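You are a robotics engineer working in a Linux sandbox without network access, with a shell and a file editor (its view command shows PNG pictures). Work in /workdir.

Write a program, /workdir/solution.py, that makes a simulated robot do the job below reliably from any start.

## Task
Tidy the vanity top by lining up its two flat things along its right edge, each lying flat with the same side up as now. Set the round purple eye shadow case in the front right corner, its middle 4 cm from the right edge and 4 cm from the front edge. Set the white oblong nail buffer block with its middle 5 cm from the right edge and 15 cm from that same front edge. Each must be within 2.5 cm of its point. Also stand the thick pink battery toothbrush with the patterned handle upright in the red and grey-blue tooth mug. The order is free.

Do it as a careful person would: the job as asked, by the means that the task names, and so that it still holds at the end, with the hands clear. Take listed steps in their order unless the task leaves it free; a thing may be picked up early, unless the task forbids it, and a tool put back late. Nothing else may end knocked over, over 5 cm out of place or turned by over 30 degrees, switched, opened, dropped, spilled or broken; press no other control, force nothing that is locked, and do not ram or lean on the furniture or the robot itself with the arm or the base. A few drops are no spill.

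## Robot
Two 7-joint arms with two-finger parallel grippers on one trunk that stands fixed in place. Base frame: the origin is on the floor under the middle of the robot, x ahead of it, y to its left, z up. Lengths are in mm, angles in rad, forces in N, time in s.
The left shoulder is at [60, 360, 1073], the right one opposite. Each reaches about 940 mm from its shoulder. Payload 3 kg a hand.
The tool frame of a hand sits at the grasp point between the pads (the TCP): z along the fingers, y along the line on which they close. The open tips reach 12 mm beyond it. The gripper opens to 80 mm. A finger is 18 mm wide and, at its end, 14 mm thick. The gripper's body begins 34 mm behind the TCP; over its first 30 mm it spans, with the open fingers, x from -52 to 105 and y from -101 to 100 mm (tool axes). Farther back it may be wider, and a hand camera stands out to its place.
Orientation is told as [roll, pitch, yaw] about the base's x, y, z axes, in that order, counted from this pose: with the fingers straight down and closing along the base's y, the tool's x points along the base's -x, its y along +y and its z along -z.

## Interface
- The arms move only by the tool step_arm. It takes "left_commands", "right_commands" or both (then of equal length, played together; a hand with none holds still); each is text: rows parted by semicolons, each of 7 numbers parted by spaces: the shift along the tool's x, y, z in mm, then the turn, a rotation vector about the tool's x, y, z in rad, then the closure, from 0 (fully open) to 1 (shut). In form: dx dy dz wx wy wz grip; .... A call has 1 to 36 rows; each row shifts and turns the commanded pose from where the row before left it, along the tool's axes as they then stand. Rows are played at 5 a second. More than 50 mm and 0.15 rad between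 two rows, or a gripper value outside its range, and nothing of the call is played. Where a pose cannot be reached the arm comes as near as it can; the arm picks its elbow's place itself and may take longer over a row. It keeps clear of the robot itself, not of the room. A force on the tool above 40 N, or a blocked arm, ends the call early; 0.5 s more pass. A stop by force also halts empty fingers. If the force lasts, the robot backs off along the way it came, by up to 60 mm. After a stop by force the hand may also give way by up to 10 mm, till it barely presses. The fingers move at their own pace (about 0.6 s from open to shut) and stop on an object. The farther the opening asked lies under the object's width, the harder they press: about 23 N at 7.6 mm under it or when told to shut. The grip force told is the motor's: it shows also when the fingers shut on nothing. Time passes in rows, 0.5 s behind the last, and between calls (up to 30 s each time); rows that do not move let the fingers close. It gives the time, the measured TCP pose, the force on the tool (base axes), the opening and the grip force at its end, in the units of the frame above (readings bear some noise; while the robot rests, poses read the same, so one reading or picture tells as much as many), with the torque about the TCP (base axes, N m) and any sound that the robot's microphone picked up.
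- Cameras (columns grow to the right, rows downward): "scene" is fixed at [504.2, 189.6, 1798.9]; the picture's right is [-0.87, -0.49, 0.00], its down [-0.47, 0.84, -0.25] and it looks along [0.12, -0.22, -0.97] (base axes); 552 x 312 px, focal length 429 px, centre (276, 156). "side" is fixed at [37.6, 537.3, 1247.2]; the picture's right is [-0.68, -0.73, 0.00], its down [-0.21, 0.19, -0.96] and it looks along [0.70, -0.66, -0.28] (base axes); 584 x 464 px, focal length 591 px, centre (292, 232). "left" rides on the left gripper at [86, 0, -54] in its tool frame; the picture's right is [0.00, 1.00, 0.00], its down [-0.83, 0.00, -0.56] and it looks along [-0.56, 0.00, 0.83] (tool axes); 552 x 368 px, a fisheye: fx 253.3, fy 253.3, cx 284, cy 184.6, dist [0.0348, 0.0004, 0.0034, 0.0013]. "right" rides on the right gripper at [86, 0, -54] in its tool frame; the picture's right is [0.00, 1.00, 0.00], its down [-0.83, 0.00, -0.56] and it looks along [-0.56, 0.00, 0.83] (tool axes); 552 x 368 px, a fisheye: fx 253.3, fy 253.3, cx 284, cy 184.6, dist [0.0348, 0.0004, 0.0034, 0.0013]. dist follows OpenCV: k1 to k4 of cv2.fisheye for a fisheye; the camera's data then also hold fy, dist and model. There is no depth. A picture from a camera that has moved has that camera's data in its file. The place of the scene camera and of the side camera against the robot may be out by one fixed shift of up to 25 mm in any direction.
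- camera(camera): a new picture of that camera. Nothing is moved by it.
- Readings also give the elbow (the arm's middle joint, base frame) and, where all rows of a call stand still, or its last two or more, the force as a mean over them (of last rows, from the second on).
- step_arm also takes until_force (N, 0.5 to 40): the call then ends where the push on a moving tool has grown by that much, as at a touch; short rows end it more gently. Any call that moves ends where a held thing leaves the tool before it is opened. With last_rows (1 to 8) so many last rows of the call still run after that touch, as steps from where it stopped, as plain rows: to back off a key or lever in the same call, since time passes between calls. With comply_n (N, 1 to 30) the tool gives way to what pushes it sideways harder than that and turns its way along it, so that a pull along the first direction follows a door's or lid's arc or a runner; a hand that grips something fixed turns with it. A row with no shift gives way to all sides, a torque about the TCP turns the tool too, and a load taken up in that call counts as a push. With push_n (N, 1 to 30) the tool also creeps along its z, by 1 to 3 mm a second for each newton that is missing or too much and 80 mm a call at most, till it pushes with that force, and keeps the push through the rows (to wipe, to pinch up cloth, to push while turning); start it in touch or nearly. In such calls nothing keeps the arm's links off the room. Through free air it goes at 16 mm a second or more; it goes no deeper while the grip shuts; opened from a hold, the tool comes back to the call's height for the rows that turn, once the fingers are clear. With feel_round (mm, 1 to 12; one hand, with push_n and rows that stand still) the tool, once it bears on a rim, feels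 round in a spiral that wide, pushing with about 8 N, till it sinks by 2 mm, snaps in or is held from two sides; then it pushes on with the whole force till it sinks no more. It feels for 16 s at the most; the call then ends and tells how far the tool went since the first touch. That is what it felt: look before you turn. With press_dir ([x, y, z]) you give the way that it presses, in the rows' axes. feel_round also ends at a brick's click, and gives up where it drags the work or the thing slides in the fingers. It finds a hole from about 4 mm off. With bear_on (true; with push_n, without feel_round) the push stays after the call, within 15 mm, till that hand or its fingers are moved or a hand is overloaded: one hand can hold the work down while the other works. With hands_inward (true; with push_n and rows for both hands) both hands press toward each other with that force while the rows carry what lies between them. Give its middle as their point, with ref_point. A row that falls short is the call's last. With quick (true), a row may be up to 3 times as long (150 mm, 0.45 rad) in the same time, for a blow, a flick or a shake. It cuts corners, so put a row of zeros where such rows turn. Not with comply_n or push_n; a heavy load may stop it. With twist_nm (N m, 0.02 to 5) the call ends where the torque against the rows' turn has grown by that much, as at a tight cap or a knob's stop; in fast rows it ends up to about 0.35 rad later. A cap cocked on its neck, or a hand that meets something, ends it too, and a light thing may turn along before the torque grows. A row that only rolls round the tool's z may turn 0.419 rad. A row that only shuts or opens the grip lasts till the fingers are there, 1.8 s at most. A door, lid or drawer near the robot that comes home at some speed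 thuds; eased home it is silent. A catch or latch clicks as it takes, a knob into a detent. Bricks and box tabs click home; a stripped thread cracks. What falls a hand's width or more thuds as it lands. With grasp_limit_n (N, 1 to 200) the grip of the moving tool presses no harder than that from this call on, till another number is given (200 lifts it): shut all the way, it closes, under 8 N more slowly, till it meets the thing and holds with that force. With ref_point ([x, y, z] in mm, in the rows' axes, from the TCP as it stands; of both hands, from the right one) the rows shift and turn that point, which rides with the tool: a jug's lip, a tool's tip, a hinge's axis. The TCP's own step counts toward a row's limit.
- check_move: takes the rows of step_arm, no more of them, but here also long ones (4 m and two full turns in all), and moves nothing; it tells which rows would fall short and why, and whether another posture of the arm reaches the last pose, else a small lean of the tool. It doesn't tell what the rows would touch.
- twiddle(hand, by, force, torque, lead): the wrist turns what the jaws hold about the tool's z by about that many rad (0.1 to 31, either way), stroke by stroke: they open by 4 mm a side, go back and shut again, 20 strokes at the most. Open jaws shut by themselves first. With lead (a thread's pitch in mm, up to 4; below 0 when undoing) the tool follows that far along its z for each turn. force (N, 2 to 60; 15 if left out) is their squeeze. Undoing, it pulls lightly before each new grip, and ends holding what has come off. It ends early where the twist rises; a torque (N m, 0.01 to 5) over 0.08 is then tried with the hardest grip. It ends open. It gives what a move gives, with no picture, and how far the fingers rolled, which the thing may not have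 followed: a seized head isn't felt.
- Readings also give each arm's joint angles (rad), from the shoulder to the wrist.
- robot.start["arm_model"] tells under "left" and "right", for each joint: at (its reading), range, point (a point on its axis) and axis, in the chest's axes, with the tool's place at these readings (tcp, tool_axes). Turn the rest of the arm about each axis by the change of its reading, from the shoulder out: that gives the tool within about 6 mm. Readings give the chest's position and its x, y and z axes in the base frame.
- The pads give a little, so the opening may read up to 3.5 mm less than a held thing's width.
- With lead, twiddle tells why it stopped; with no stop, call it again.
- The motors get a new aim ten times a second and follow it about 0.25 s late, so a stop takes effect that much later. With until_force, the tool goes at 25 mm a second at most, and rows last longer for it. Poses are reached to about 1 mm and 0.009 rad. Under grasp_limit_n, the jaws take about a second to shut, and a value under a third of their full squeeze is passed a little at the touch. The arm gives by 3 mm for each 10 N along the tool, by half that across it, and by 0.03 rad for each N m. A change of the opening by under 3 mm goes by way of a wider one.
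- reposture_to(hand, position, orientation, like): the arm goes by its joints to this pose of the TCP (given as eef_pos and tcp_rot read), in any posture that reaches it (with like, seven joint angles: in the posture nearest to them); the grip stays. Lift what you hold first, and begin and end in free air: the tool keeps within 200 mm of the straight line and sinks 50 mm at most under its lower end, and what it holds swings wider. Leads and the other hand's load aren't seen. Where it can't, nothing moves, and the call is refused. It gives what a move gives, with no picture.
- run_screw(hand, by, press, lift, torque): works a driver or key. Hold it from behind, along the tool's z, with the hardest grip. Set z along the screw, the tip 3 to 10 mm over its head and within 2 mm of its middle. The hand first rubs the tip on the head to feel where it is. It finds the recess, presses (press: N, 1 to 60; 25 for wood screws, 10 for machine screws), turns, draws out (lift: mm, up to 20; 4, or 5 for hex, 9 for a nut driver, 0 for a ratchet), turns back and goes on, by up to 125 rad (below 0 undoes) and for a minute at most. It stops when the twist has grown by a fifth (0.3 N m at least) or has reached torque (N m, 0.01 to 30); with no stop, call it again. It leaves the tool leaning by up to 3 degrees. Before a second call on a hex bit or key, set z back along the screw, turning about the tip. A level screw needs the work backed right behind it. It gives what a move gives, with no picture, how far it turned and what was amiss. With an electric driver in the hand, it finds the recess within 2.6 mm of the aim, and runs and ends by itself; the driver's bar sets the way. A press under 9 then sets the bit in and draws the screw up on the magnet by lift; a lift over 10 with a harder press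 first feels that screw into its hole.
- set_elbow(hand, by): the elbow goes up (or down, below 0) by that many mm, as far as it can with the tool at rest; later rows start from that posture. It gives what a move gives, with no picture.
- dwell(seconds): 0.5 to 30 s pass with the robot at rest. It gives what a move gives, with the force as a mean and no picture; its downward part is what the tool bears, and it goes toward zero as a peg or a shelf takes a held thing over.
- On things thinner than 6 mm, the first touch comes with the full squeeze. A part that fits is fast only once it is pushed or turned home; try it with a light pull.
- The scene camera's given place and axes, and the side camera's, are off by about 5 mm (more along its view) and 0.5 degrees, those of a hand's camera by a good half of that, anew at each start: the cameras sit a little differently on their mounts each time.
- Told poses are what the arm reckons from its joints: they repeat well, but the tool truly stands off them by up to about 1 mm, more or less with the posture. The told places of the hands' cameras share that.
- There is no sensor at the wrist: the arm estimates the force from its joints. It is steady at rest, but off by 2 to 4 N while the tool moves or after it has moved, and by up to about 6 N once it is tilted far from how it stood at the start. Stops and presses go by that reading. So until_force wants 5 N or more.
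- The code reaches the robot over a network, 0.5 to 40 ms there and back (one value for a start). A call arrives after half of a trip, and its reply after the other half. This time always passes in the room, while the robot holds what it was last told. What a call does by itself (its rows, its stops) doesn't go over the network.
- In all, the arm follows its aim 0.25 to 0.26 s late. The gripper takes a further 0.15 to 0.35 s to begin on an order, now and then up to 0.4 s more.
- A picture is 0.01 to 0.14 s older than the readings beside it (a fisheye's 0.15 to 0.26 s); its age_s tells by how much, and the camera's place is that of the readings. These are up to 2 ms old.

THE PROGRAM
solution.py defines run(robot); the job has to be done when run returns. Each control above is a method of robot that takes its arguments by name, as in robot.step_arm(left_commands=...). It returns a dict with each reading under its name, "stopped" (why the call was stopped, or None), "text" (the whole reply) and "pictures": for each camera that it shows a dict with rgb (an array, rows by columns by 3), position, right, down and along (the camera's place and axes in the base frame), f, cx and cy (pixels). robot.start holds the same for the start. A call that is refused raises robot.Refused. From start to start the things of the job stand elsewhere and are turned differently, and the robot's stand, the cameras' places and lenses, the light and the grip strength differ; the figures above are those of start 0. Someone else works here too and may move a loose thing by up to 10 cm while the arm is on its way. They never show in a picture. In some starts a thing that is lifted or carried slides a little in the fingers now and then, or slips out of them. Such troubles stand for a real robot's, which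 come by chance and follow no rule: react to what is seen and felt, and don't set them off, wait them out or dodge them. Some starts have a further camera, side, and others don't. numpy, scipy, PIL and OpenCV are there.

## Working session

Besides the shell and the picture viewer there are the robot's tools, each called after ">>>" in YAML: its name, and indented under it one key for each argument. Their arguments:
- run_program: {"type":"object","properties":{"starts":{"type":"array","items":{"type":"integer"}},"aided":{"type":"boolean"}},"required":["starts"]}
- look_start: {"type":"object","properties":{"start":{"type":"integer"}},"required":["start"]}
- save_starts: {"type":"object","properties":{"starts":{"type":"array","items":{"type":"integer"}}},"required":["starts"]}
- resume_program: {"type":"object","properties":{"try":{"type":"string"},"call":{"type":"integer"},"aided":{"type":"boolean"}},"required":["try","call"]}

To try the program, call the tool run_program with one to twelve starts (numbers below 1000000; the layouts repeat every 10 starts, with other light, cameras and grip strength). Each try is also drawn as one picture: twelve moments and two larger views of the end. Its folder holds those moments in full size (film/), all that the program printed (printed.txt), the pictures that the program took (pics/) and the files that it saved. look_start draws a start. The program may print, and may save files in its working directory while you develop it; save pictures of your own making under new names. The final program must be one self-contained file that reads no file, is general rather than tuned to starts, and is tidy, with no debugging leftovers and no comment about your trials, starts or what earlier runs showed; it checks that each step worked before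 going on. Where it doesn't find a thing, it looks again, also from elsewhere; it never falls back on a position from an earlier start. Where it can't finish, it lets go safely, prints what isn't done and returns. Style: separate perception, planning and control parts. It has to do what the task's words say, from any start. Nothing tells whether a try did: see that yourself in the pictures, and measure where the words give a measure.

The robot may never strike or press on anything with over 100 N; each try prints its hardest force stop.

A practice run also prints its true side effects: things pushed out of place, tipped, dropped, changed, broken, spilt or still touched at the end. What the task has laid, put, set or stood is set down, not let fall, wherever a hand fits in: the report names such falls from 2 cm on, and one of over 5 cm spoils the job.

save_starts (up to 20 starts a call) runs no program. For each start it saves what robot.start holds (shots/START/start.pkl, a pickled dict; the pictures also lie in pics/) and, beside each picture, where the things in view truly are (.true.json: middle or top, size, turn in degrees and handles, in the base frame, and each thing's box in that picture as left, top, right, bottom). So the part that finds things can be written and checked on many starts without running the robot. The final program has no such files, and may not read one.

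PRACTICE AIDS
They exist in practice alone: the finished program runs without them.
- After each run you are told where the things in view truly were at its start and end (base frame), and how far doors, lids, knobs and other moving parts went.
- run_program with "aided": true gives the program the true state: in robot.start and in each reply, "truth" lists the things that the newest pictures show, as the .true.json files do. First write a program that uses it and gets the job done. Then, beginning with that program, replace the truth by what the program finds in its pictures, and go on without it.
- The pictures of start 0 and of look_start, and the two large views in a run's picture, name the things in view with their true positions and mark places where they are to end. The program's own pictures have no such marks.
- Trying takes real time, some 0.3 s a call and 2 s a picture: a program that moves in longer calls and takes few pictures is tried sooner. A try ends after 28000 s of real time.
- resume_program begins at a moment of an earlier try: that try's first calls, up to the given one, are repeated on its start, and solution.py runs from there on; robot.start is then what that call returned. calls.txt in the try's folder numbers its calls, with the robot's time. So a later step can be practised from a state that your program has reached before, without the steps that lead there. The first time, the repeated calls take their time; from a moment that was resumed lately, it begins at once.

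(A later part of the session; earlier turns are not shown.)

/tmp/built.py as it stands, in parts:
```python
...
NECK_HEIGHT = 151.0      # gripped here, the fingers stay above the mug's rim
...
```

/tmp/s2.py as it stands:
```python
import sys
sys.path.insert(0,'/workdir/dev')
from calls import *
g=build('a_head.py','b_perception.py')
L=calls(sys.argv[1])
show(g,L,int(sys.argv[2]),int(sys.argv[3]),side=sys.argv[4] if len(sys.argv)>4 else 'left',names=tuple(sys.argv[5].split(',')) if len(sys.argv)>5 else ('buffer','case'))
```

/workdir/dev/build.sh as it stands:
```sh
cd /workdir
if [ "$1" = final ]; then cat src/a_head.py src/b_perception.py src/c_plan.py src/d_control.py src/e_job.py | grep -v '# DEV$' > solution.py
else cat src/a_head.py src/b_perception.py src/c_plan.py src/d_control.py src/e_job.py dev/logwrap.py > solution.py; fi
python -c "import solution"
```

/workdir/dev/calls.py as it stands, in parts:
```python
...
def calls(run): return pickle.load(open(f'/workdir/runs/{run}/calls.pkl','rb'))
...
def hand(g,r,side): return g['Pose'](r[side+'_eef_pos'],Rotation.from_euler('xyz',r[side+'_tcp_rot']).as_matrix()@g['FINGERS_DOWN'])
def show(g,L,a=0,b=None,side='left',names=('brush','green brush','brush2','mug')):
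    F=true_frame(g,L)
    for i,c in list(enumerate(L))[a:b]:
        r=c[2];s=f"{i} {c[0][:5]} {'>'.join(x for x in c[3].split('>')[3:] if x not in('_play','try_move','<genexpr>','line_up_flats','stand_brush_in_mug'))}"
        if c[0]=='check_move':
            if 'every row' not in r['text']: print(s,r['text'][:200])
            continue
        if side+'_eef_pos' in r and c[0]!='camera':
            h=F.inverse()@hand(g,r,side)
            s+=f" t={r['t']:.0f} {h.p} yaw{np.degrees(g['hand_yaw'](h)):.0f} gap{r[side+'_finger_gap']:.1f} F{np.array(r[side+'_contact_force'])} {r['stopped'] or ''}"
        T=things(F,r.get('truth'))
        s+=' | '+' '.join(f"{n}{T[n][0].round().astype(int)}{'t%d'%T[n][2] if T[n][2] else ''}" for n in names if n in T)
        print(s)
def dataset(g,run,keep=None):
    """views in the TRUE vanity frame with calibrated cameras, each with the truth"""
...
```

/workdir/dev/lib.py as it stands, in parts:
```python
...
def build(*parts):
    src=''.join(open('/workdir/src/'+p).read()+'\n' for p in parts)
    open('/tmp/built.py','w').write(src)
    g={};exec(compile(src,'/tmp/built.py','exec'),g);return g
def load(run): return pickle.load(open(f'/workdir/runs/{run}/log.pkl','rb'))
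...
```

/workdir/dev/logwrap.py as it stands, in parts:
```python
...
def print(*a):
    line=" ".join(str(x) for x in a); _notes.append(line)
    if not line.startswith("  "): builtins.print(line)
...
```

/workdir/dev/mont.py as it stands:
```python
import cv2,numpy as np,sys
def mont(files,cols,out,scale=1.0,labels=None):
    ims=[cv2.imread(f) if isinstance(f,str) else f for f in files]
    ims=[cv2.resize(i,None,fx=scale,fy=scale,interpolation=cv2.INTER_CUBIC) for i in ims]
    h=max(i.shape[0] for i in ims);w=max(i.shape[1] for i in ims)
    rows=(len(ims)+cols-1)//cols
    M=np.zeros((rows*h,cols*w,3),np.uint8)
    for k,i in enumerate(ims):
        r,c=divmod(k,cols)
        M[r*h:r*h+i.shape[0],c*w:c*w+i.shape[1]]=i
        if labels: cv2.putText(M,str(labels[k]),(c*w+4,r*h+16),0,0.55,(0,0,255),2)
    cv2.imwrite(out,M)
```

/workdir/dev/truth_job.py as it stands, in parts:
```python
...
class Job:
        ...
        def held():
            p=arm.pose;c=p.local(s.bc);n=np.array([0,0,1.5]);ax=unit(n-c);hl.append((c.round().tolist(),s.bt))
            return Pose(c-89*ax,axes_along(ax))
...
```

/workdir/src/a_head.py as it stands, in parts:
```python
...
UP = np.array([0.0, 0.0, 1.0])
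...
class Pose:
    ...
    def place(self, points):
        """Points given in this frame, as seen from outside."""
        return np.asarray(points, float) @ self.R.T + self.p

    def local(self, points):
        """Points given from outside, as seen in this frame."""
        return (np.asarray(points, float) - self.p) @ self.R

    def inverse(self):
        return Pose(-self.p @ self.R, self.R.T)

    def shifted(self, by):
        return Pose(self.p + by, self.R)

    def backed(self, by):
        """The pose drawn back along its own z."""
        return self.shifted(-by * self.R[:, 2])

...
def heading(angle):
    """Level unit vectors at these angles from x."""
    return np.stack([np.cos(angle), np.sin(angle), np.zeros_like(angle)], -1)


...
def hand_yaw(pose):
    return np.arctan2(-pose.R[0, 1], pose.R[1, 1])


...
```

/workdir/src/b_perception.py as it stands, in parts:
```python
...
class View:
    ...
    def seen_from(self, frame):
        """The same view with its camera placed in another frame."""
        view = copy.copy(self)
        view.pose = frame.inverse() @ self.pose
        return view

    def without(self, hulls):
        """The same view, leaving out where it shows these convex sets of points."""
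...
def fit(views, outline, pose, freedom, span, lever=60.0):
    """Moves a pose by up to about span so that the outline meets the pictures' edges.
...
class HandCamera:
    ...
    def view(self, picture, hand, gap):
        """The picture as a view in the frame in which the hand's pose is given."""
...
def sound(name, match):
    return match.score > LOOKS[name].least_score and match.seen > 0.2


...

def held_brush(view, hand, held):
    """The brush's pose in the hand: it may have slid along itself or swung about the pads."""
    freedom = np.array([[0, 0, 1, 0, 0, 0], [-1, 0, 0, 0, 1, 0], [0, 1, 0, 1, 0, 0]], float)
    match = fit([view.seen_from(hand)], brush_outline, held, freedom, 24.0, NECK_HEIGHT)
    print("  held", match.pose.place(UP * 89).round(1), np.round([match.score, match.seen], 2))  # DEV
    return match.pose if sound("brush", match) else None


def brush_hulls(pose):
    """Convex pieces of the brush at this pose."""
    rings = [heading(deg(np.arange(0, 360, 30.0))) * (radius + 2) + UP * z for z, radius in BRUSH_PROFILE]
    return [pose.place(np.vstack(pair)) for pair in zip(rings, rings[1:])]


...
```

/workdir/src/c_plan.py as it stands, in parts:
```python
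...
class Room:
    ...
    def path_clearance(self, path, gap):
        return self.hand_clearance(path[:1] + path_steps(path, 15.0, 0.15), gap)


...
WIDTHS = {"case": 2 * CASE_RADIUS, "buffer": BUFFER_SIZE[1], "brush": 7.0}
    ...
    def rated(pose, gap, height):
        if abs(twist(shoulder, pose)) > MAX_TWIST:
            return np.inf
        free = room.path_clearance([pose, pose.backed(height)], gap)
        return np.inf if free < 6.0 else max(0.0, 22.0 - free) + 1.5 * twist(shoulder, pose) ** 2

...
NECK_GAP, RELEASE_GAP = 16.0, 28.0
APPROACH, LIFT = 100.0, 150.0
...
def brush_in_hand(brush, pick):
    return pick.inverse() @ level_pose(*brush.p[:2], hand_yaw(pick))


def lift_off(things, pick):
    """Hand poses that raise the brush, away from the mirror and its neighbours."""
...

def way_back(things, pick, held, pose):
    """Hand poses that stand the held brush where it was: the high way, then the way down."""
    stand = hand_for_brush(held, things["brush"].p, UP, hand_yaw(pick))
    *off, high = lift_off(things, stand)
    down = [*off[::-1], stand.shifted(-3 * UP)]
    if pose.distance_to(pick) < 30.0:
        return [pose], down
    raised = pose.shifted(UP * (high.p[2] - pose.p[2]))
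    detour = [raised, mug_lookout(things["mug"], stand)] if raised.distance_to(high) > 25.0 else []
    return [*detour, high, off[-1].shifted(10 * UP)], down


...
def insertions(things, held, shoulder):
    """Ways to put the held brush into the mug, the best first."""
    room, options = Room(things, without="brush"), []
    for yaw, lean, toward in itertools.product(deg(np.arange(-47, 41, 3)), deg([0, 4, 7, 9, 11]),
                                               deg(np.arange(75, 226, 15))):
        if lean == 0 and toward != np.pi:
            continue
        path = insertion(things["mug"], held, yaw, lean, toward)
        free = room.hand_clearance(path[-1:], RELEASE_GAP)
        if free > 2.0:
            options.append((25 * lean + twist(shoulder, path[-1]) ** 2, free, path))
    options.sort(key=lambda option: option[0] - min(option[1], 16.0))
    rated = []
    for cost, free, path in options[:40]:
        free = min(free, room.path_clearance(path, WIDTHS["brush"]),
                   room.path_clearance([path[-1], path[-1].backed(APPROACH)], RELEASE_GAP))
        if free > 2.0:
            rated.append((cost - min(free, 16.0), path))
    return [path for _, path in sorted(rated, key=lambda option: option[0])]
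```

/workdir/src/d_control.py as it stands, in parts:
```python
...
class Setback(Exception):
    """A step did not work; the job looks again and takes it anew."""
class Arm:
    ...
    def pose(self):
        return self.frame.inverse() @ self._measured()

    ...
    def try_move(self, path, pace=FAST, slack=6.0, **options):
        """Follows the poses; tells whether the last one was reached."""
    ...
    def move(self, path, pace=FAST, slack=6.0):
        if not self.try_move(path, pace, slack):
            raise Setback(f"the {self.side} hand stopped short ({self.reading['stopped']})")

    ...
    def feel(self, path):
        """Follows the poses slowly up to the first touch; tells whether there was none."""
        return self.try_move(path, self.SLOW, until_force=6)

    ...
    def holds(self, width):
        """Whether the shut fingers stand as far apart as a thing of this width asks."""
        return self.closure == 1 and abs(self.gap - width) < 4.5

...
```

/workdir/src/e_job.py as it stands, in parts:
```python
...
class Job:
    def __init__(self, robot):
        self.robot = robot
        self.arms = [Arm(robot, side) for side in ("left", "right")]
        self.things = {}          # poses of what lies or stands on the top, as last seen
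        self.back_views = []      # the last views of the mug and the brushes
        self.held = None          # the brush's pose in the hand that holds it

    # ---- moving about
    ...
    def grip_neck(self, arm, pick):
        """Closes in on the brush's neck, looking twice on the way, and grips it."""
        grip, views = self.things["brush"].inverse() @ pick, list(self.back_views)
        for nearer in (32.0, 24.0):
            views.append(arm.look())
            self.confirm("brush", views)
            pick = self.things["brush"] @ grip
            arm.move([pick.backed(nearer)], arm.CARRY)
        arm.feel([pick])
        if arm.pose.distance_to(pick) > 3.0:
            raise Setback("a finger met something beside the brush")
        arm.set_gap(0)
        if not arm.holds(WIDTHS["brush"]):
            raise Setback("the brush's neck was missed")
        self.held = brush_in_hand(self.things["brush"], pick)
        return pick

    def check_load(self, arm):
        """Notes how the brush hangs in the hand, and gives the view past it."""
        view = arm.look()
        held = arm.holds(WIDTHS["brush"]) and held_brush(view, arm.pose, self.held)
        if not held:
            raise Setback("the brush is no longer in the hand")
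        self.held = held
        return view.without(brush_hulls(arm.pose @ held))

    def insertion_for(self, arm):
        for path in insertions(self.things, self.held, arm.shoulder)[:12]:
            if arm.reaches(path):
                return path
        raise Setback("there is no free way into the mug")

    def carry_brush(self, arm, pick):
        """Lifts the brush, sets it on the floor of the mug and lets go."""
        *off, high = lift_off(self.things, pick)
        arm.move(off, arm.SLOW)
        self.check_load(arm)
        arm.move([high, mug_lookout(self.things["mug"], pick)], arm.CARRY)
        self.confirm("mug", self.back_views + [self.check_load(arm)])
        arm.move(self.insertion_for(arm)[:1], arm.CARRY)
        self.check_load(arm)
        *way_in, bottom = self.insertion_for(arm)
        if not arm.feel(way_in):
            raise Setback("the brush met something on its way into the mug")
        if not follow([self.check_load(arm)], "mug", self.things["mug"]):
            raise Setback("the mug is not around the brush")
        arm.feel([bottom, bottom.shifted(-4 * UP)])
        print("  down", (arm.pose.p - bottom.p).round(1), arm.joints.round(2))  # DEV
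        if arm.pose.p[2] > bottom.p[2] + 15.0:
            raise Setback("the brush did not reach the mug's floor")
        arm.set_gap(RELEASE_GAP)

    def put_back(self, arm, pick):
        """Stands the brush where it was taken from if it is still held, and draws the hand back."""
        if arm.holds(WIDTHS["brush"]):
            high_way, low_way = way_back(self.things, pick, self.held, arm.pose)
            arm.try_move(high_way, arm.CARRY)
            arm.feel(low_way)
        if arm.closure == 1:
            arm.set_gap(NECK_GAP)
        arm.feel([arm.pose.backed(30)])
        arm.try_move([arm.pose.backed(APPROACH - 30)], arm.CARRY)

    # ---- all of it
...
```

View /workdir/runs/016_start52/film.png

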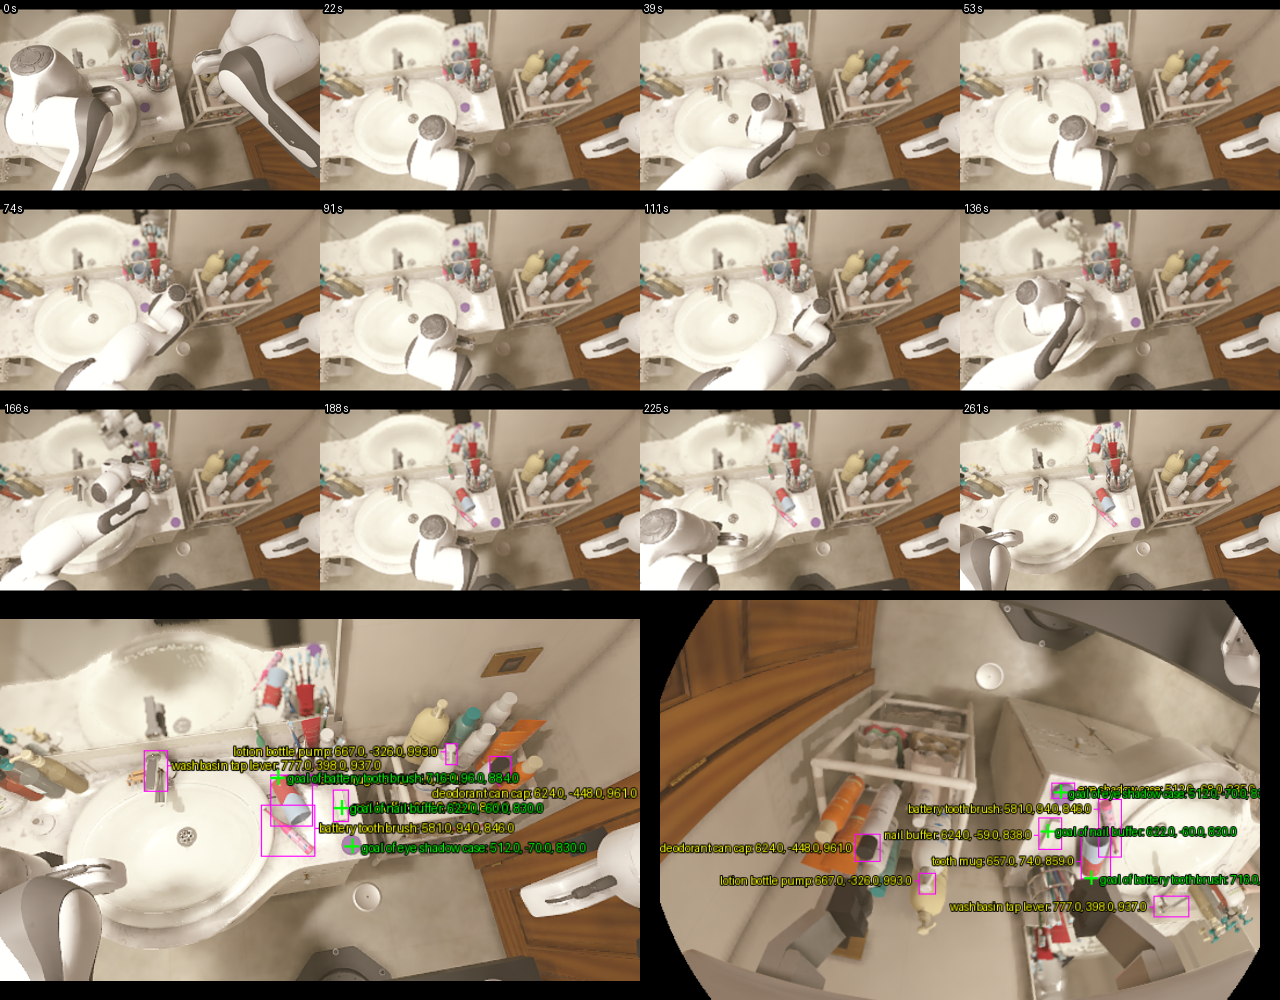

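```bash
cd /workdir; cat > dev/helddata.py <<'E'
import sys,glob,os
sys.path.insert(0,'/workdir/dev')
from calls import *
g=build('a_head.py','b_perception.py')
out=[]
for run in sorted(os.path.basename(p) for p in glob.glob('runs/01[4-9]_*')):
    try: D=dataset(g,run,('load',))
    except Exception as e: print(run,e); continue
    for l in D:
        c,yaw,tilt=l['T']['brush']
        out.append(dict(run=run,i=l['i'],hand=(l['hand'].p,l['hand'].R),pic=l['pic'],gap=l['gap'],cam=(l['view'].pose.p,l['view'].pose.R),centre=c,tilt=tilt,yaw=yaw,mug=l['T']['mug'][0]))
    print(run,' '.join(str(l['hand'].local(l['T']['brush'][0]))+'t%s'%l['T']['brush'][2] for l in D))
pickle.dump(out,open('dev/held.pkl','wb'))
E
python3 dev/helddata.py; python3 - <<'E'
import sys
sys.path.insert(0,'/workdir/dev')
from calls import *
L=calls('016_start52')
print([t for t in L[113][2]['truth'] if 'battery' in t['name'] or 'mug' in t['name']])
import cv2
ims=[cv2.resize(L[i][2]['pictures']['left']['rgb'][...,::-1],None,fx=1.2,fy=1.2) for i in (103,108,113,116)]
cv2.imwrite('/tmp/a.png',np.vstack([np.hstack(ims[:2]),np.hstack(ims[2:])]))
E
```

```text
014_start10 [49.9 -0.3 40. ]t0 [53.2 -0.8 40.7]t1 [52.4 -0.4 40.3]t3 [52.7 -0.6 41.3]t5 [52.6 -0.3 41. ]t7
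014_start16 [50.3 -1.9 39.9]t0 [51.5 -0.9 40.9]t0 [51.6 -0.9 40.7]t4 [50.6 -1.1 40. ]t7 [51.  -1.4 40.5]t9
014_start17 [49.7 -0.3 39.7]t0 [49.3  0.4 39.7]t0 [50.3  0.6 39.8]t3 [50.   0.2 40. ]t5 [49.8  0.5 39.1]t7
015_start10 [49.7  0.2 39.9]t0 [49.1  0.  40.1]t0 [49.1 -0.5 40.2]t4 [49.4 -0.4 39.9]t6
015_start16 [50.8 -1.9 38.7]t0 [51.4 -0.8 38.8]t0 [50.9 -1.1 39. ]t4 [50.6 -1.4 39.6]t6
015_start17 [52.9  0.3 40.3]t0 [53.7  0.4 39.5]t0 [53.3  0.  39.8]t1 [53.2  0.5 39.6]t6
015_start41 [51.  -0.7 38.6]t0 [50.2 -0.3 38.4]t0 [50.1 -0.5 38.1]t4 [50.7 -0.4 39.2]t6
016_start42 [50.2 -0.1 39.1]t0 [52.5 -0.3 40.5]t0 [52.7  0.1 40.8]t1 [52.5 -0.4 40.5]t7
016_start43 [48.8 -0.8 39.5]t0 [49.  -0.4 39.6]t0 [48.9 -0.8 40. ]t5 [48.3 -0.  39.6]t5
016_start44 [48.5  0.1 40.7]t0 [48.6  0.1 41.2]t0 [48.7 -0.4 40.9]t4 [47.8 -0.1 40.6]t5
016_start45 [49.9 -0.1 38.9]t0 [50.  -0.3 39.6]t0 [50.3 -0.  38.9]t4 [50.9 -0.4 39. ]t5
016_start46 [50.  -0.3 39.4]t0 [50.2  0.2 39.2]t0 [49.7 -0.7 39.4]t4 [50.4 -0.2 39.5]t10
016_start47 [50.7 -0.  39.7]t0 [51.   0.3 40.2]t0 [50.5  0.1 39.9]t3 [50.   0.7 39.8]t8
016_start48 [50.5  0.7 39.5]t0 [50.6  1.2 39.4]t0 [51.2  0.3 43.2]t1 [50.7  1.2 43.8]t9
016_start49 [49.6  0.1 37.5]t0 [50.4  0.4 37.5]t0 [52.7 -0.2 39.6]t2 [52.8 -0.1 39.9]t7
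016_start50 [47.5 -1.9 39.9]t0 [48.4 -1.  39.9]t0 [48.4 -1.8 39.9]t5 [48.2 -1.3 40.3]t5
016_start51 [49.5  0.3 39.4]t0 [49.7  0.2 39.7]t0 [50.1  0.1 40. ]t3 [50.   0.2 39.7]t7
016_start52 [49.8  0.1 39.3]t0 [49.2 -0.2 39.1]t0 [49.4 -0.  39.6]t4 [50.  -0.4 39.3]t7
016_start53 [49.7  1.1 39.6]t0 [53.2  0.6 40.1]t0 [53.8  0.4 39.6]t1 [53.1  1.  39.7]t9
[{'name': 'battery toothbrush', 'centre': [786.0, 79.0, 1067.0], 'size': [28.0, 28.0, 178.0], 'yaw': -99.0, 'tilt': 4, 'foot_top_z': [977.0, 1157.0]}, {'name': 'tooth mug', 'centre': [789.0, 78.0, 893.0], 'size': [66.0, 63.0, 125.0], 'yaw': -90.0, 'tilt': 0, 'foot_top_z': [830.0, 955.0]}, {'name': 'battery toothbrush', 'centre': [808.0, 127.0, 919.0], 'size': [28.0, 28.0, 178.0], 'yaw': -90.0, 'tilt': 0, 'foot_top_z': [830.0, 1008.0]}]
```

View /tmp/a.png

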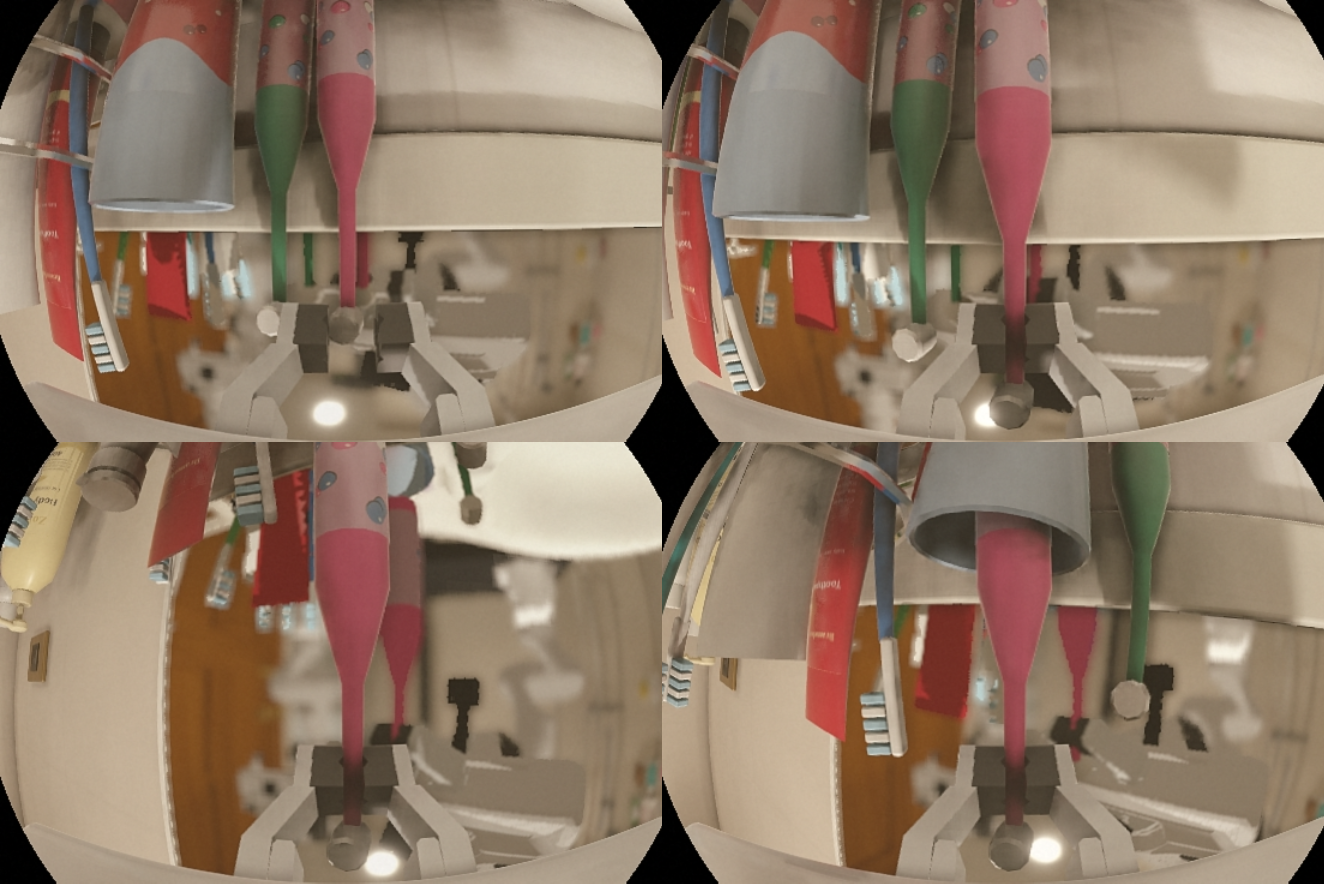

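```bash
cd /workdir; cat > /tmp/h.py <<'E'
import sys
sys.path.insert(0,'/workdir/dev')
from calls import *
g=build('a_head.py','b_perception.py');g['print']=lambda *a:None
Pose=g['Pose'];UP=g['UP']
D=pickle.load(open('dev/held.pkl','rb'))
D=[d for k,d in enumerate(D) if not(d['run'].startswith('014') and (k+1==len(D) or D[k+1]['run']!=d['run']))]
for d in D:
    d['H']=Pose(*d['hand']);v=g['View'](d['pic']);v.pose=d['H'].inverse()@Pose(*d['cam'])
    d['v']=v.without(g['hand_hulls'](d['gap'])).seen_from(d['H'].inverse())
pick=Pose([0,0,151],g['hand_axes'](0,np.radians(54))).backed(3)
h0=pick.inverse()@Pose([0,0,0])
P0=g['BRUSH_PROFILE'].copy()
def ev(prof,ph,verbose=False):
    g['BRUSH_PROFILE']=prof;g['PATTERN_HEIGHT']=ph
    E=[];last=None
    for d in D:
        if d['run']!=last: h=h0;first=None
        last=d['run']
        m=g['held_brush'](d['v'],d['H'],h)
        if m is None: print('none',d['run'],d['i']);continue
        h=m
        e=h0.R.T@(h.place(UP*89)-d['H'].local(d['centre']))
        if first is None: first=e
        E.append(np.r_[e,e-first])
        if verbose: print(d['run'],d['i'],e, np.degrees(np.arcsin((h0.R.T@h.R[:,2])[:2])))
    E=np.array(E);print(prof[:,1],prof[1:3,0],ph,'mean',E.mean(0)[:3],'sd',E.std(0)[:3],'max',abs(E-E.mean(0)).max(0)[:3],'diff sd',E.std(0)[3:])
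for dr,ph in ((0,75),(-.3,75),(-.5,75),(-.7,75),(-.5,74),(-.5,76)):
    p=P0.copy();p[:2,1]+=dr;ev(p,ph)
E
python3 /tmp/h.py
```

```text
[12.4 12.6  3.4  2.9] [ 85. 119.] 75 mean [ 3.4  0.3 -1.2] sd [1.  0.7 0.8] max [3.1 2.  3.4] diff sd [1.  0.4 0.8]
[12.1 12.3  3.4  2.9] [ 85. 119.] 75 mean [ 2.2  0.3 -0.8] sd [1.4 0.7 0.9] max [5.5 1.9 3.2] diff sd [1.4 0.5 0.9]
[11.9 12.1  3.4  2.9] [ 85. 119.] 75 mean [ 1.5  0.3 -0.6] sd [1.5 0.7 0.9] max [4.  2.  3.1] diff sd [1.6 0.4 1. ]
[11.7 11.9  3.4  2.9] [ 85. 119.] 75 mean [ 0.6  0.3 -0.3] sd [1.8 0.7 1. ] max [4.9 1.9 3. ] diff sd [1.8 0.4 1.1]
[11.9 12.1  3.4  2.9] [ 85. 119.] 74 mean [ 2.5  0.3 -0.1] sd [1.9 0.7 1. ] max [5.3 1.9 2.7] diff sd [2.1 0.5 1.1]
[11.9 12.1  3.4  2.9] [ 85. 119.] 76 mean [ 0.7  0.3 -1. ] sd [1.6 0.7 0.9] max [5.5 1.9 2.9] diff sd [1.3 0.5 0.8]
```

```bash
cd /workdir; python3 - <<'E'
p='src/c_plan.py'; s=open(p).read()
s=s.replace('''def way_back(things''','''def withdrawal(pose):
    """Hand poses that draw the open fingers off the neck without rising, lest they lift the head."""
    back = -heading(hand_yaw(pose))
    clear = pose.shifted(45 * back - 4 * UP)
    return [pose.shifted(5 * back - 4 * UP), clear, clear.backed(70)]


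def way_back(things''')
s=s.replace('''room.path_clearance([path[-1], path[-1].backed(APPROACH)], RELEASE_GAP))''','''room.path_clearance([path[-1], *withdrawal(path[-1])], RELEASE_GAP))''')
s=s.replace("            rated.append((cost - min(free, 16.0), path))\n","            rated.append((cost - min(free, 16.0), path))\n            path[0].free = free  # DEV\n")
open(p,'w').write(s)
E
cat > /tmp/p.py <<'E'
import sys,time
sys.path.insert(0,'/workdir/dev')
from calls import *
g=build('a_head.py','b_perception.py','c_plan.py')
Pose=g['Pose'];UP=g['UP']
things={'brush':Pose([334,267,0]),'green brush':Pose([336,237,0]),'mug':Pose([317,188,0]),'case':Pose([40,40,0]),'buffer':Pose([150,50,0])}
room=g['Room'](things,'brush')
for sh in ([-460,470,243],[-560,520,243],[-280,260,243]):
    sh=np.array(sh,float)
    picks=g['neck_grips'](things,sh);pick=picks[0]
    print('pick yaw',np.degrees(g['hand_yaw'](pick)),room.path_clearance([pick,pick.backed(100)],16),room.path_clearance([pick,*g['withdrawal'](pick)],16))
    held=g['brush_in_hand'](things['brush'],pick)
    t=time.time();I=g['insertions'](things,held,sh);print(len(I),time.time()-t)
    for p in I[:12]:
        b=(p[-1]@held);ax=b.R[:,2]
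        print('  yaw %.0f lean %.0f toward %.0f free %.1f in %.1f back %.1f level %.1f'%(np.degrees(g['hand_yaw'](p[-1])),np.degrees(np.arccos(ax[2])),np.degrees(np.arctan2(ax[1],ax[0])),p[0].free,room.path_clearance(p,7),room.path_clearance([p[-1],p[-1].backed(100)],28),room.path_clearance([p[-1],*g['withdrawal'](p[-1])],28)))
E
python3 /tmp/p.py; python3 - <<'E'
import sys
sys.path.insert(0,'/workdir/dev')
from calls import *
for run in ('016_start46','016_start48','016_start53','016_start47','016_start43'):
    L=calls(run)
    print(run)
    for i,c in enumerate(L):
        if c[0]=='check_move' and 'every row' not in c[2]['text']: print('  ',i,c[3].split('>')[-3:-1],c[2]['text'][:150].replace('\n',' '))
E
```

```text
pick yaw -12.0 9.654789591092996 9.654789591092996
29 2.6002652645111084
  yaw -33 lean 11 toward 105 free 8.9 in 9.0 back 8.9 level 8.9
  yaw -41 lean 11 toward 135 free 8.5 in 8.5 back 9.0 level 9.0
  yaw -35 lean 11 toward 120 free 8.0 in 8.0 back 11.4 level 11.4
  yaw -38 lean 11 toward 120 free 7.4 in 7.4 back 7.4 level 7.4
  yaw -44 lean 11 toward 150 free 7.4 in 7.4 back 9.6 level 9.6
  yaw -47 lean 11 toward 165 free 7.1 in 7.1 back 8.7 level 8.7
  yaw -30 lean 11 toward 105 free 6.9 in 6.9 back 10.9 level 10.9
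  yaw -41 lean 9 toward 135 free 5.8 in 5.8 back 5.8 level 5.8
  yaw -35 lean 9 toward 120 free 5.7 in 5.7 back 8.8 level 8.8
  yaw -44 lean 9 toward 150 free 5.5 in 5.5 back 5.6 level 5.6
  yaw -38 lean 9 toward 120 free 5.2 in 5.2 back 5.2 level 5.2
  yaw -32 lean 9 toward 105 free 4.8 in 6.7 back 4.8 level 4.8
pick yaw -12.0 9.654789591092996 9.654789591092996
29 2.619030714035034
  yaw -33 lean 11 toward 105 free 8.9 in 9.0 back 8.9 level 8.9
  yaw -41 lean 11 toward 135 free 8.5 in 8.5 back 9.0 level 9.0
  yaw -35 lean 11 toward 120 free 8.0 in 8.0 back 11.4 level 11.4
  yaw -38 lean 11 toward 120 free 7.4 in 7.4 back 7.4 level 7.4
  yaw -44 lean 11 toward 150 free 7.4 in 7.4 back 9.6 level 9.6
  yaw -47 lean 11 toward 165 free 7.1 in 7.1 back 8.7 level 8.7
  yaw -30 lean 11 toward 105 free 6.9 in 6.9 back 10.9 level 10.9
  yaw -41 lean 9 toward 135 free 5.8 in 5.8 back 5.8 level 5.8
  yaw -35 lean 9 toward 120 free 5.7 in 5.7 back 8.8 level 8.8
  yaw -44 lean 9 toward 150 free 5.5 in 5.5 back 5.6 level 5.6
  yaw -38 lean 9 toward 120 free 5.2 in 5.2 back 5.2 level 5.2
  yaw -32 lean 9 toward 105 free 4.8 in 6.7 back 4.8 level 4.8
pick yaw -12.0 9.654789591092996 9.654789591092996
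29 3.0009589195251465
  yaw -33 lean 11 toward 105 free 8.9 in 9.0 back 8.9 level 8.9
  yaw -41 lean 11 toward 135 free 8.5 in 8.5 back 9.0 level 9.0
  yaw -35 lean 11 toward 120 free 8.0 in 8.0 back 11.4 level 11.4
  yaw -38 lean 11 toward 120 free 7.4 in 7.4 back 7.4 level 7.4
  yaw -44 lean 11 toward 150 free 7.4 in 7.4 back 9.6 level 9.6
  yaw -30 lean 11 toward 105 free 6.9 in 6.9 back 10.9 level 10.9
  yaw -47 lean 11 toward 165 free 7.1 in 7.1 back 8.7 level 8.7
  yaw -41 lean 9 toward 135 free 5.8 in 5.8 back 5.8 level 5.8
  yaw -35 lean 9 toward 120 free 5.7 in 5.7 back 8.8 level 8.8
  yaw -44 lean 9 toward 150 free 5.5 in 5.5 back 5.6 level 5.6
  yaw -38 lean 9 toward 120 free 5.2 in 5.2 back 5.2 level 5.2
  yaw -32 lean 9 toward 105 free 4.8 in 6.7 back 4.8 level 4.8
016_start46
016_start48
016_start53
016_start47
016_start43
```

```bash
cd /workdir; python3 - <<'E'
p='src/b_perception.py'; s=open(p).read()
a=s.index("def held_brush"); b=s.index("def brush_hulls")
s=s[:a]+'''class HeldBrush:
    """The brush's pose in the hand: it may slide along itself or swing about the pads.

    One view tells poorly how far off the brush is, so only changes from the first count."""

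    FREEDOM = np.array([[0, 0, 1, 0, 0, 0], [-1, 0, 0, 0, 1, 0], [0, 1, 0, 1, 0, 0]], float)

    def __init__(self, pose):
        self.pose, self._seen, self._offset = pose, pose, None

    def follow(self, view, hand):
        """Tells whether the view shows the brush in this hand."""
        match = fit([view.seen_from(hand)], brush_outline, self._seen, self.FREEDOM, 24.0, NECK_HEIGHT)
        if sound("brush", match):
            self._offset = self._offset or match.pose.inverse() @ self.pose
            self._seen, self.pose = match.pose, match.pose @ self._offset
        print("  held", self.pose.place(UP * 89).round(1), np.round([match.score, match.seen], 2))  # DEV
        return sound("brush", match)


'''+s[b:]
open(p,'w').write(s)
p='src/e_job.py'; s=open(p).read()
s=s.replace('''        self.held = None          # the brush's pose in the hand that holds it
''','''        self.held = None          # the brush while a hand holds it
''')
s=s.replace('''        self.held = brush_in_hand(self.things["brush"], pick)
''','''        self.held = HeldBrush(brush_in_hand(self.things["brush"], pick))
''')
s=s.replace('''        held = arm.holds(WIDTHS["brush"]) and held_brush(view, arm.pose, self.held)
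        if not held:
            raise Setback("the brush is no longer in the hand")
        self.held = held
        return view.without(brush_hulls(arm.pose @ held))
''','''        if not (arm.holds(WIDTHS["brush"]) and self.held.follow(view, arm.pose)):
            raise Setback("the brush is not in the hand")
        return view.without(brush_hulls(arm.pose @ self.held.pose))
''')
s=s.replace("insertions(self.things, self.held, arm.shoulder)","insertions(self.things, self.held.pose, arm.shoulder)")
s=s.replace("way_back(self.things, pick, self.held, arm.pose)","way_back(self.things, pick, self.held.pose, arm.pose)")
s=s.replace('''        *off, high = lift_off(self.things, pick)
        arm.move(off, arm.SLOW)
        self.check_load(arm)
''','''        *off, high = lift_off(self.things, pick)
        self.check_load(arm)
        arm.move(off, arm.SLOW)
''')
s=s.replace('''        arm.feel([arm.pose.backed(30)])
        arm.try_move([arm.pose.backed(APPROACH - 30)], arm.CARRY)
''','''        *level, away = withdrawal(arm.pose)
        arm.feel(level)
        arm.try_move([away], arm.CARRY)
''')
open(p,'w').write(s)
E
bash dev/build.sh; python3 /tmp/s2.py 016_start44 22 70 left case | grep carry_flat | sed 's/take_next_step>move_a_flat>//; s/stopped in row \([0-9]*\).*got/STOP\1/';  python3 /tmp/s2.py 016_start53 22 110 left case | grep carry_flat | sed 's/take_next_step>move_a_flat>//; s/stopped in row \([0-9]*\).*got/STOP\1/' | grep -v camer | cut -c1-330
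```

```text
25 step_ carry_flat>travel>try_travel t=29 [ 68.5 197.5 147.9] yaw-91 gap46.1 F[-0.8 -1.   0.9]  | case[157 145   5]
26 camer carry_flat>look | case[157 145   5]
27 step_ carry_flat>move t=31 [ 71.  175.7  39.2] yaw-90 gap46.1 F[-1.  -0.5  1. ]  | case[157 145   5]
28 step_ carry_flat>feel t=34 [ 71.  170.6  15.7] yaw-90 gap46.1 F[-0.7 -0.5  1.5]  | case[157 145   5]
29 step_ carry_flat>set_gap t=35 [ 71.  170.6  15.7] yaw-90 gap25.3 F[-0.7 -0.6  1.6]  | case[157 145   5]
30 step_ carry_flat t=40 [148.7  52.9  27.7] yaw0 gap25.3 F[-2.   0.7  1.7]  | case[157 145   5]
31 step_ carry_flat>set_down>feel t=42 [148.5  53.   15.8] yaw0 gap25.3 F[-1.5  0.   2.8]  | case[157 145   5]
32 step_ carry_flat>set_down>set_gap t=43 [148.5  53.1  15.7] yaw0 gap39.4 F[-1.9 -0.1  2.7]  | case[157 145   5]
33 step_ carry_flat>set_down>move t=45 [133.1  53.2  89.3] yaw0 gap39.4 F[-1.8 -1.2  0.3]  | case[157 145   5]
51 step_ carry_flat>travel>try_travel t=66 [136.5 164.8 148.6] yaw-45 gap72.4 F[-1.6 -0.8  1.4]  | case[157 145   5]
52 camer carry_flat>look | case[157 145   5]
53 step_ carry_flat>move t=69 [152.7 149.6  39.5] yaw-45 gap72.4 F[-1.9 -0.4  0.8]  | case[184 193   5]
54 step_ carry_flat>feel t=70 [154.4 146.6  29.5] yaw-45 gap72.4 F[-1.7 -1.1  2.2] STOP6 | case[185 192   5]
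55 step_ carry_flat>set_down>move t=72 [143.3 158.  102.7] yaw-45 gap72.4 F[-1.7 -1.2  0.9]  | case[185 192   5]
25 step_ carry_flat>travel>try_travel t=31 [ 44.8 142.6 148.1] yaw-89 gap46.1 F[-1.6  0.5  0.8]  | case[168 170   5]
27 step_ carry_flat>move t=33 [ 46.2 124.4  39.7] yaw-91 gap46.1 F[-0.7  0.9 -0.5]  | case[168 170   5]
28 step_ carry_flat>feel t=35 [ 45.6 119.4  16.4] yaw-91 gap46.1 F[ 0.8 -0.3  0.4]  | case[168 170   5]
29 step_ carry_flat>set_gap t=37 [ 45.6 119.3  16.6] yaw-91 gap25.3 F[0.9 0.5 1. ]  | case[168 170   5]
30 step_ carry_flat t=42 [149.1  50.5  28.4] yaw0 gap25.3 F[ 0.  -0.4 -0.3]  | case[168 170   5]
31 step_ carry_flat>set_down>feel t=44 [149.6  50.   16.4] yaw0 gap25.3 F[-0.6 -0.6  1.1]  | case[168 170   5]
32 step_ carry_flat>set_down>set_gap t=45 [149.6  50.   16.4] yaw0 gap39.4 F[-0.9 -0.6  0.9]  | case[168 170   5]
33 step_ carry_flat>set_down>move t=47 [133.5  50.   90.3] yaw0 gap39.4 F[ 0.4 -0.5  0.6]  | case[168 170   5]
51 step_ carry_flat>travel>try_travel t=67 [146.5 187.8 149. ] yaw-44 gap72.4 F[-0.2 -0.2  0.5]  | case[168 170   5]
53 step_ carry_flat>move t=69 [163.7 171.6  39.6] yaw-44 gap72.4 F[ 0.1 -1.   0.1]  | case[ 86 154   5]
54 step_ carry_flat>feel t=71 [167.4 168.6  16. ] yaw-44 gap72.4 F[ 1.3 -2.   0.2]  | case[ 86 154   5]
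55 step_ carry_flat>set_gap t=73 [167.4 168.6  16. ] yaw-44 gap0.0 F[ 1.  -1.9  0. ]  | case[ 86 154   5]
56 step_ carry_flat>set_down>move t=75 [156.  178.9  89.9] yaw-44 gap0.0 F[-0.7 -1.1 -0.3]  | case[ 86 154   5]
74 step_ carry_flat>travel>try_travel t=96 [ 84.8 151.8 149.6] yaw-45 gap72.1 F[ 0.6  0.4 -0.7]  | case[ 86 154   5]
76 step_ carry_flat>move t=98 [ 85.6 151.9  38.9] yaw-45 gap72.1 F[-0.3  0.6  0.9]  | case[ 86 154   5]
77 step_ carry_flat>feel t=100 [ 85.8 151.9  14.2] yaw-45 gap72.1 F[ 0.   1.5 -0.6]  | case[ 86 154   5]
78 step_ carry_flat>set_gap t=102 [ 85.9 151.9  14.3] yaw-45 gap51.0 F[-0.9  1.2 -0.9]  | case[ 85 153   5]
79 step_ carry_flat t=104 [42.7 46.6 28.6] yaw-45 gap0.0 F[-0.5 -0.5  1.1] stopped in row 10 (left hand): the held thing left the tool; the commanded pose is now the measured one | case[36 58  5]
80 step_ carry_flat>set_down>move t=106 [ 43.5  47.8 103.8] yaw-45 gap0.0 F[ 1.  -0.1 -0.5]  | case[36 58  5]
98 step_ carry_flat>travel>try_travel t=127 [ 35.2  55.4 148.3] yaw-45 gap71.6 F[ 0.5  0.1 -0.5]  | case[36 58  5]
100 step_ carry_flat>move t=129 [35.4 57.2 37.2] yaw-45 gap71.6 F[-0.1  0.3 -0.2]  | case[36 58  5]
101 step_ carry_flat>feel t=132 [35.5 57.4 13.3] yaw-45 gap71.6 F[-0.9 -0.8 -0.4]  | case[36 58  5]
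102 step_ carry_flat>set_gap t=134 [35.5 57.4 13.4] yaw-45 gap50.8 F[-1.2 -0.8  0.9]  | case[36 58  5]
103 step_ carry_flat t=135 [39.  39.  26.1] yaw-45 gap50.8 F[ 0.4  0.5 -0.5]  | case[39 39 17]
104 step_ carry_flat>set_down>feel t=137 [38.7 39.3 14. ] yaw-45 gap50.8 F[ 0.3  1.4 -0.2]  | case[39 39  5]
105 step_ carry_flat>set_down>set_gap t=138 [38.7 39.3 14.1] yaw-45 gap64.9 F[0.6 1.2 0.3]  | case[39 39  5]
106 step_ carry_flat>set_down>move t=140 [38.1 38.8 89.3] yaw-45 gap64.9 F[0.4 0.  0. ]  | case[39 39  5]
```

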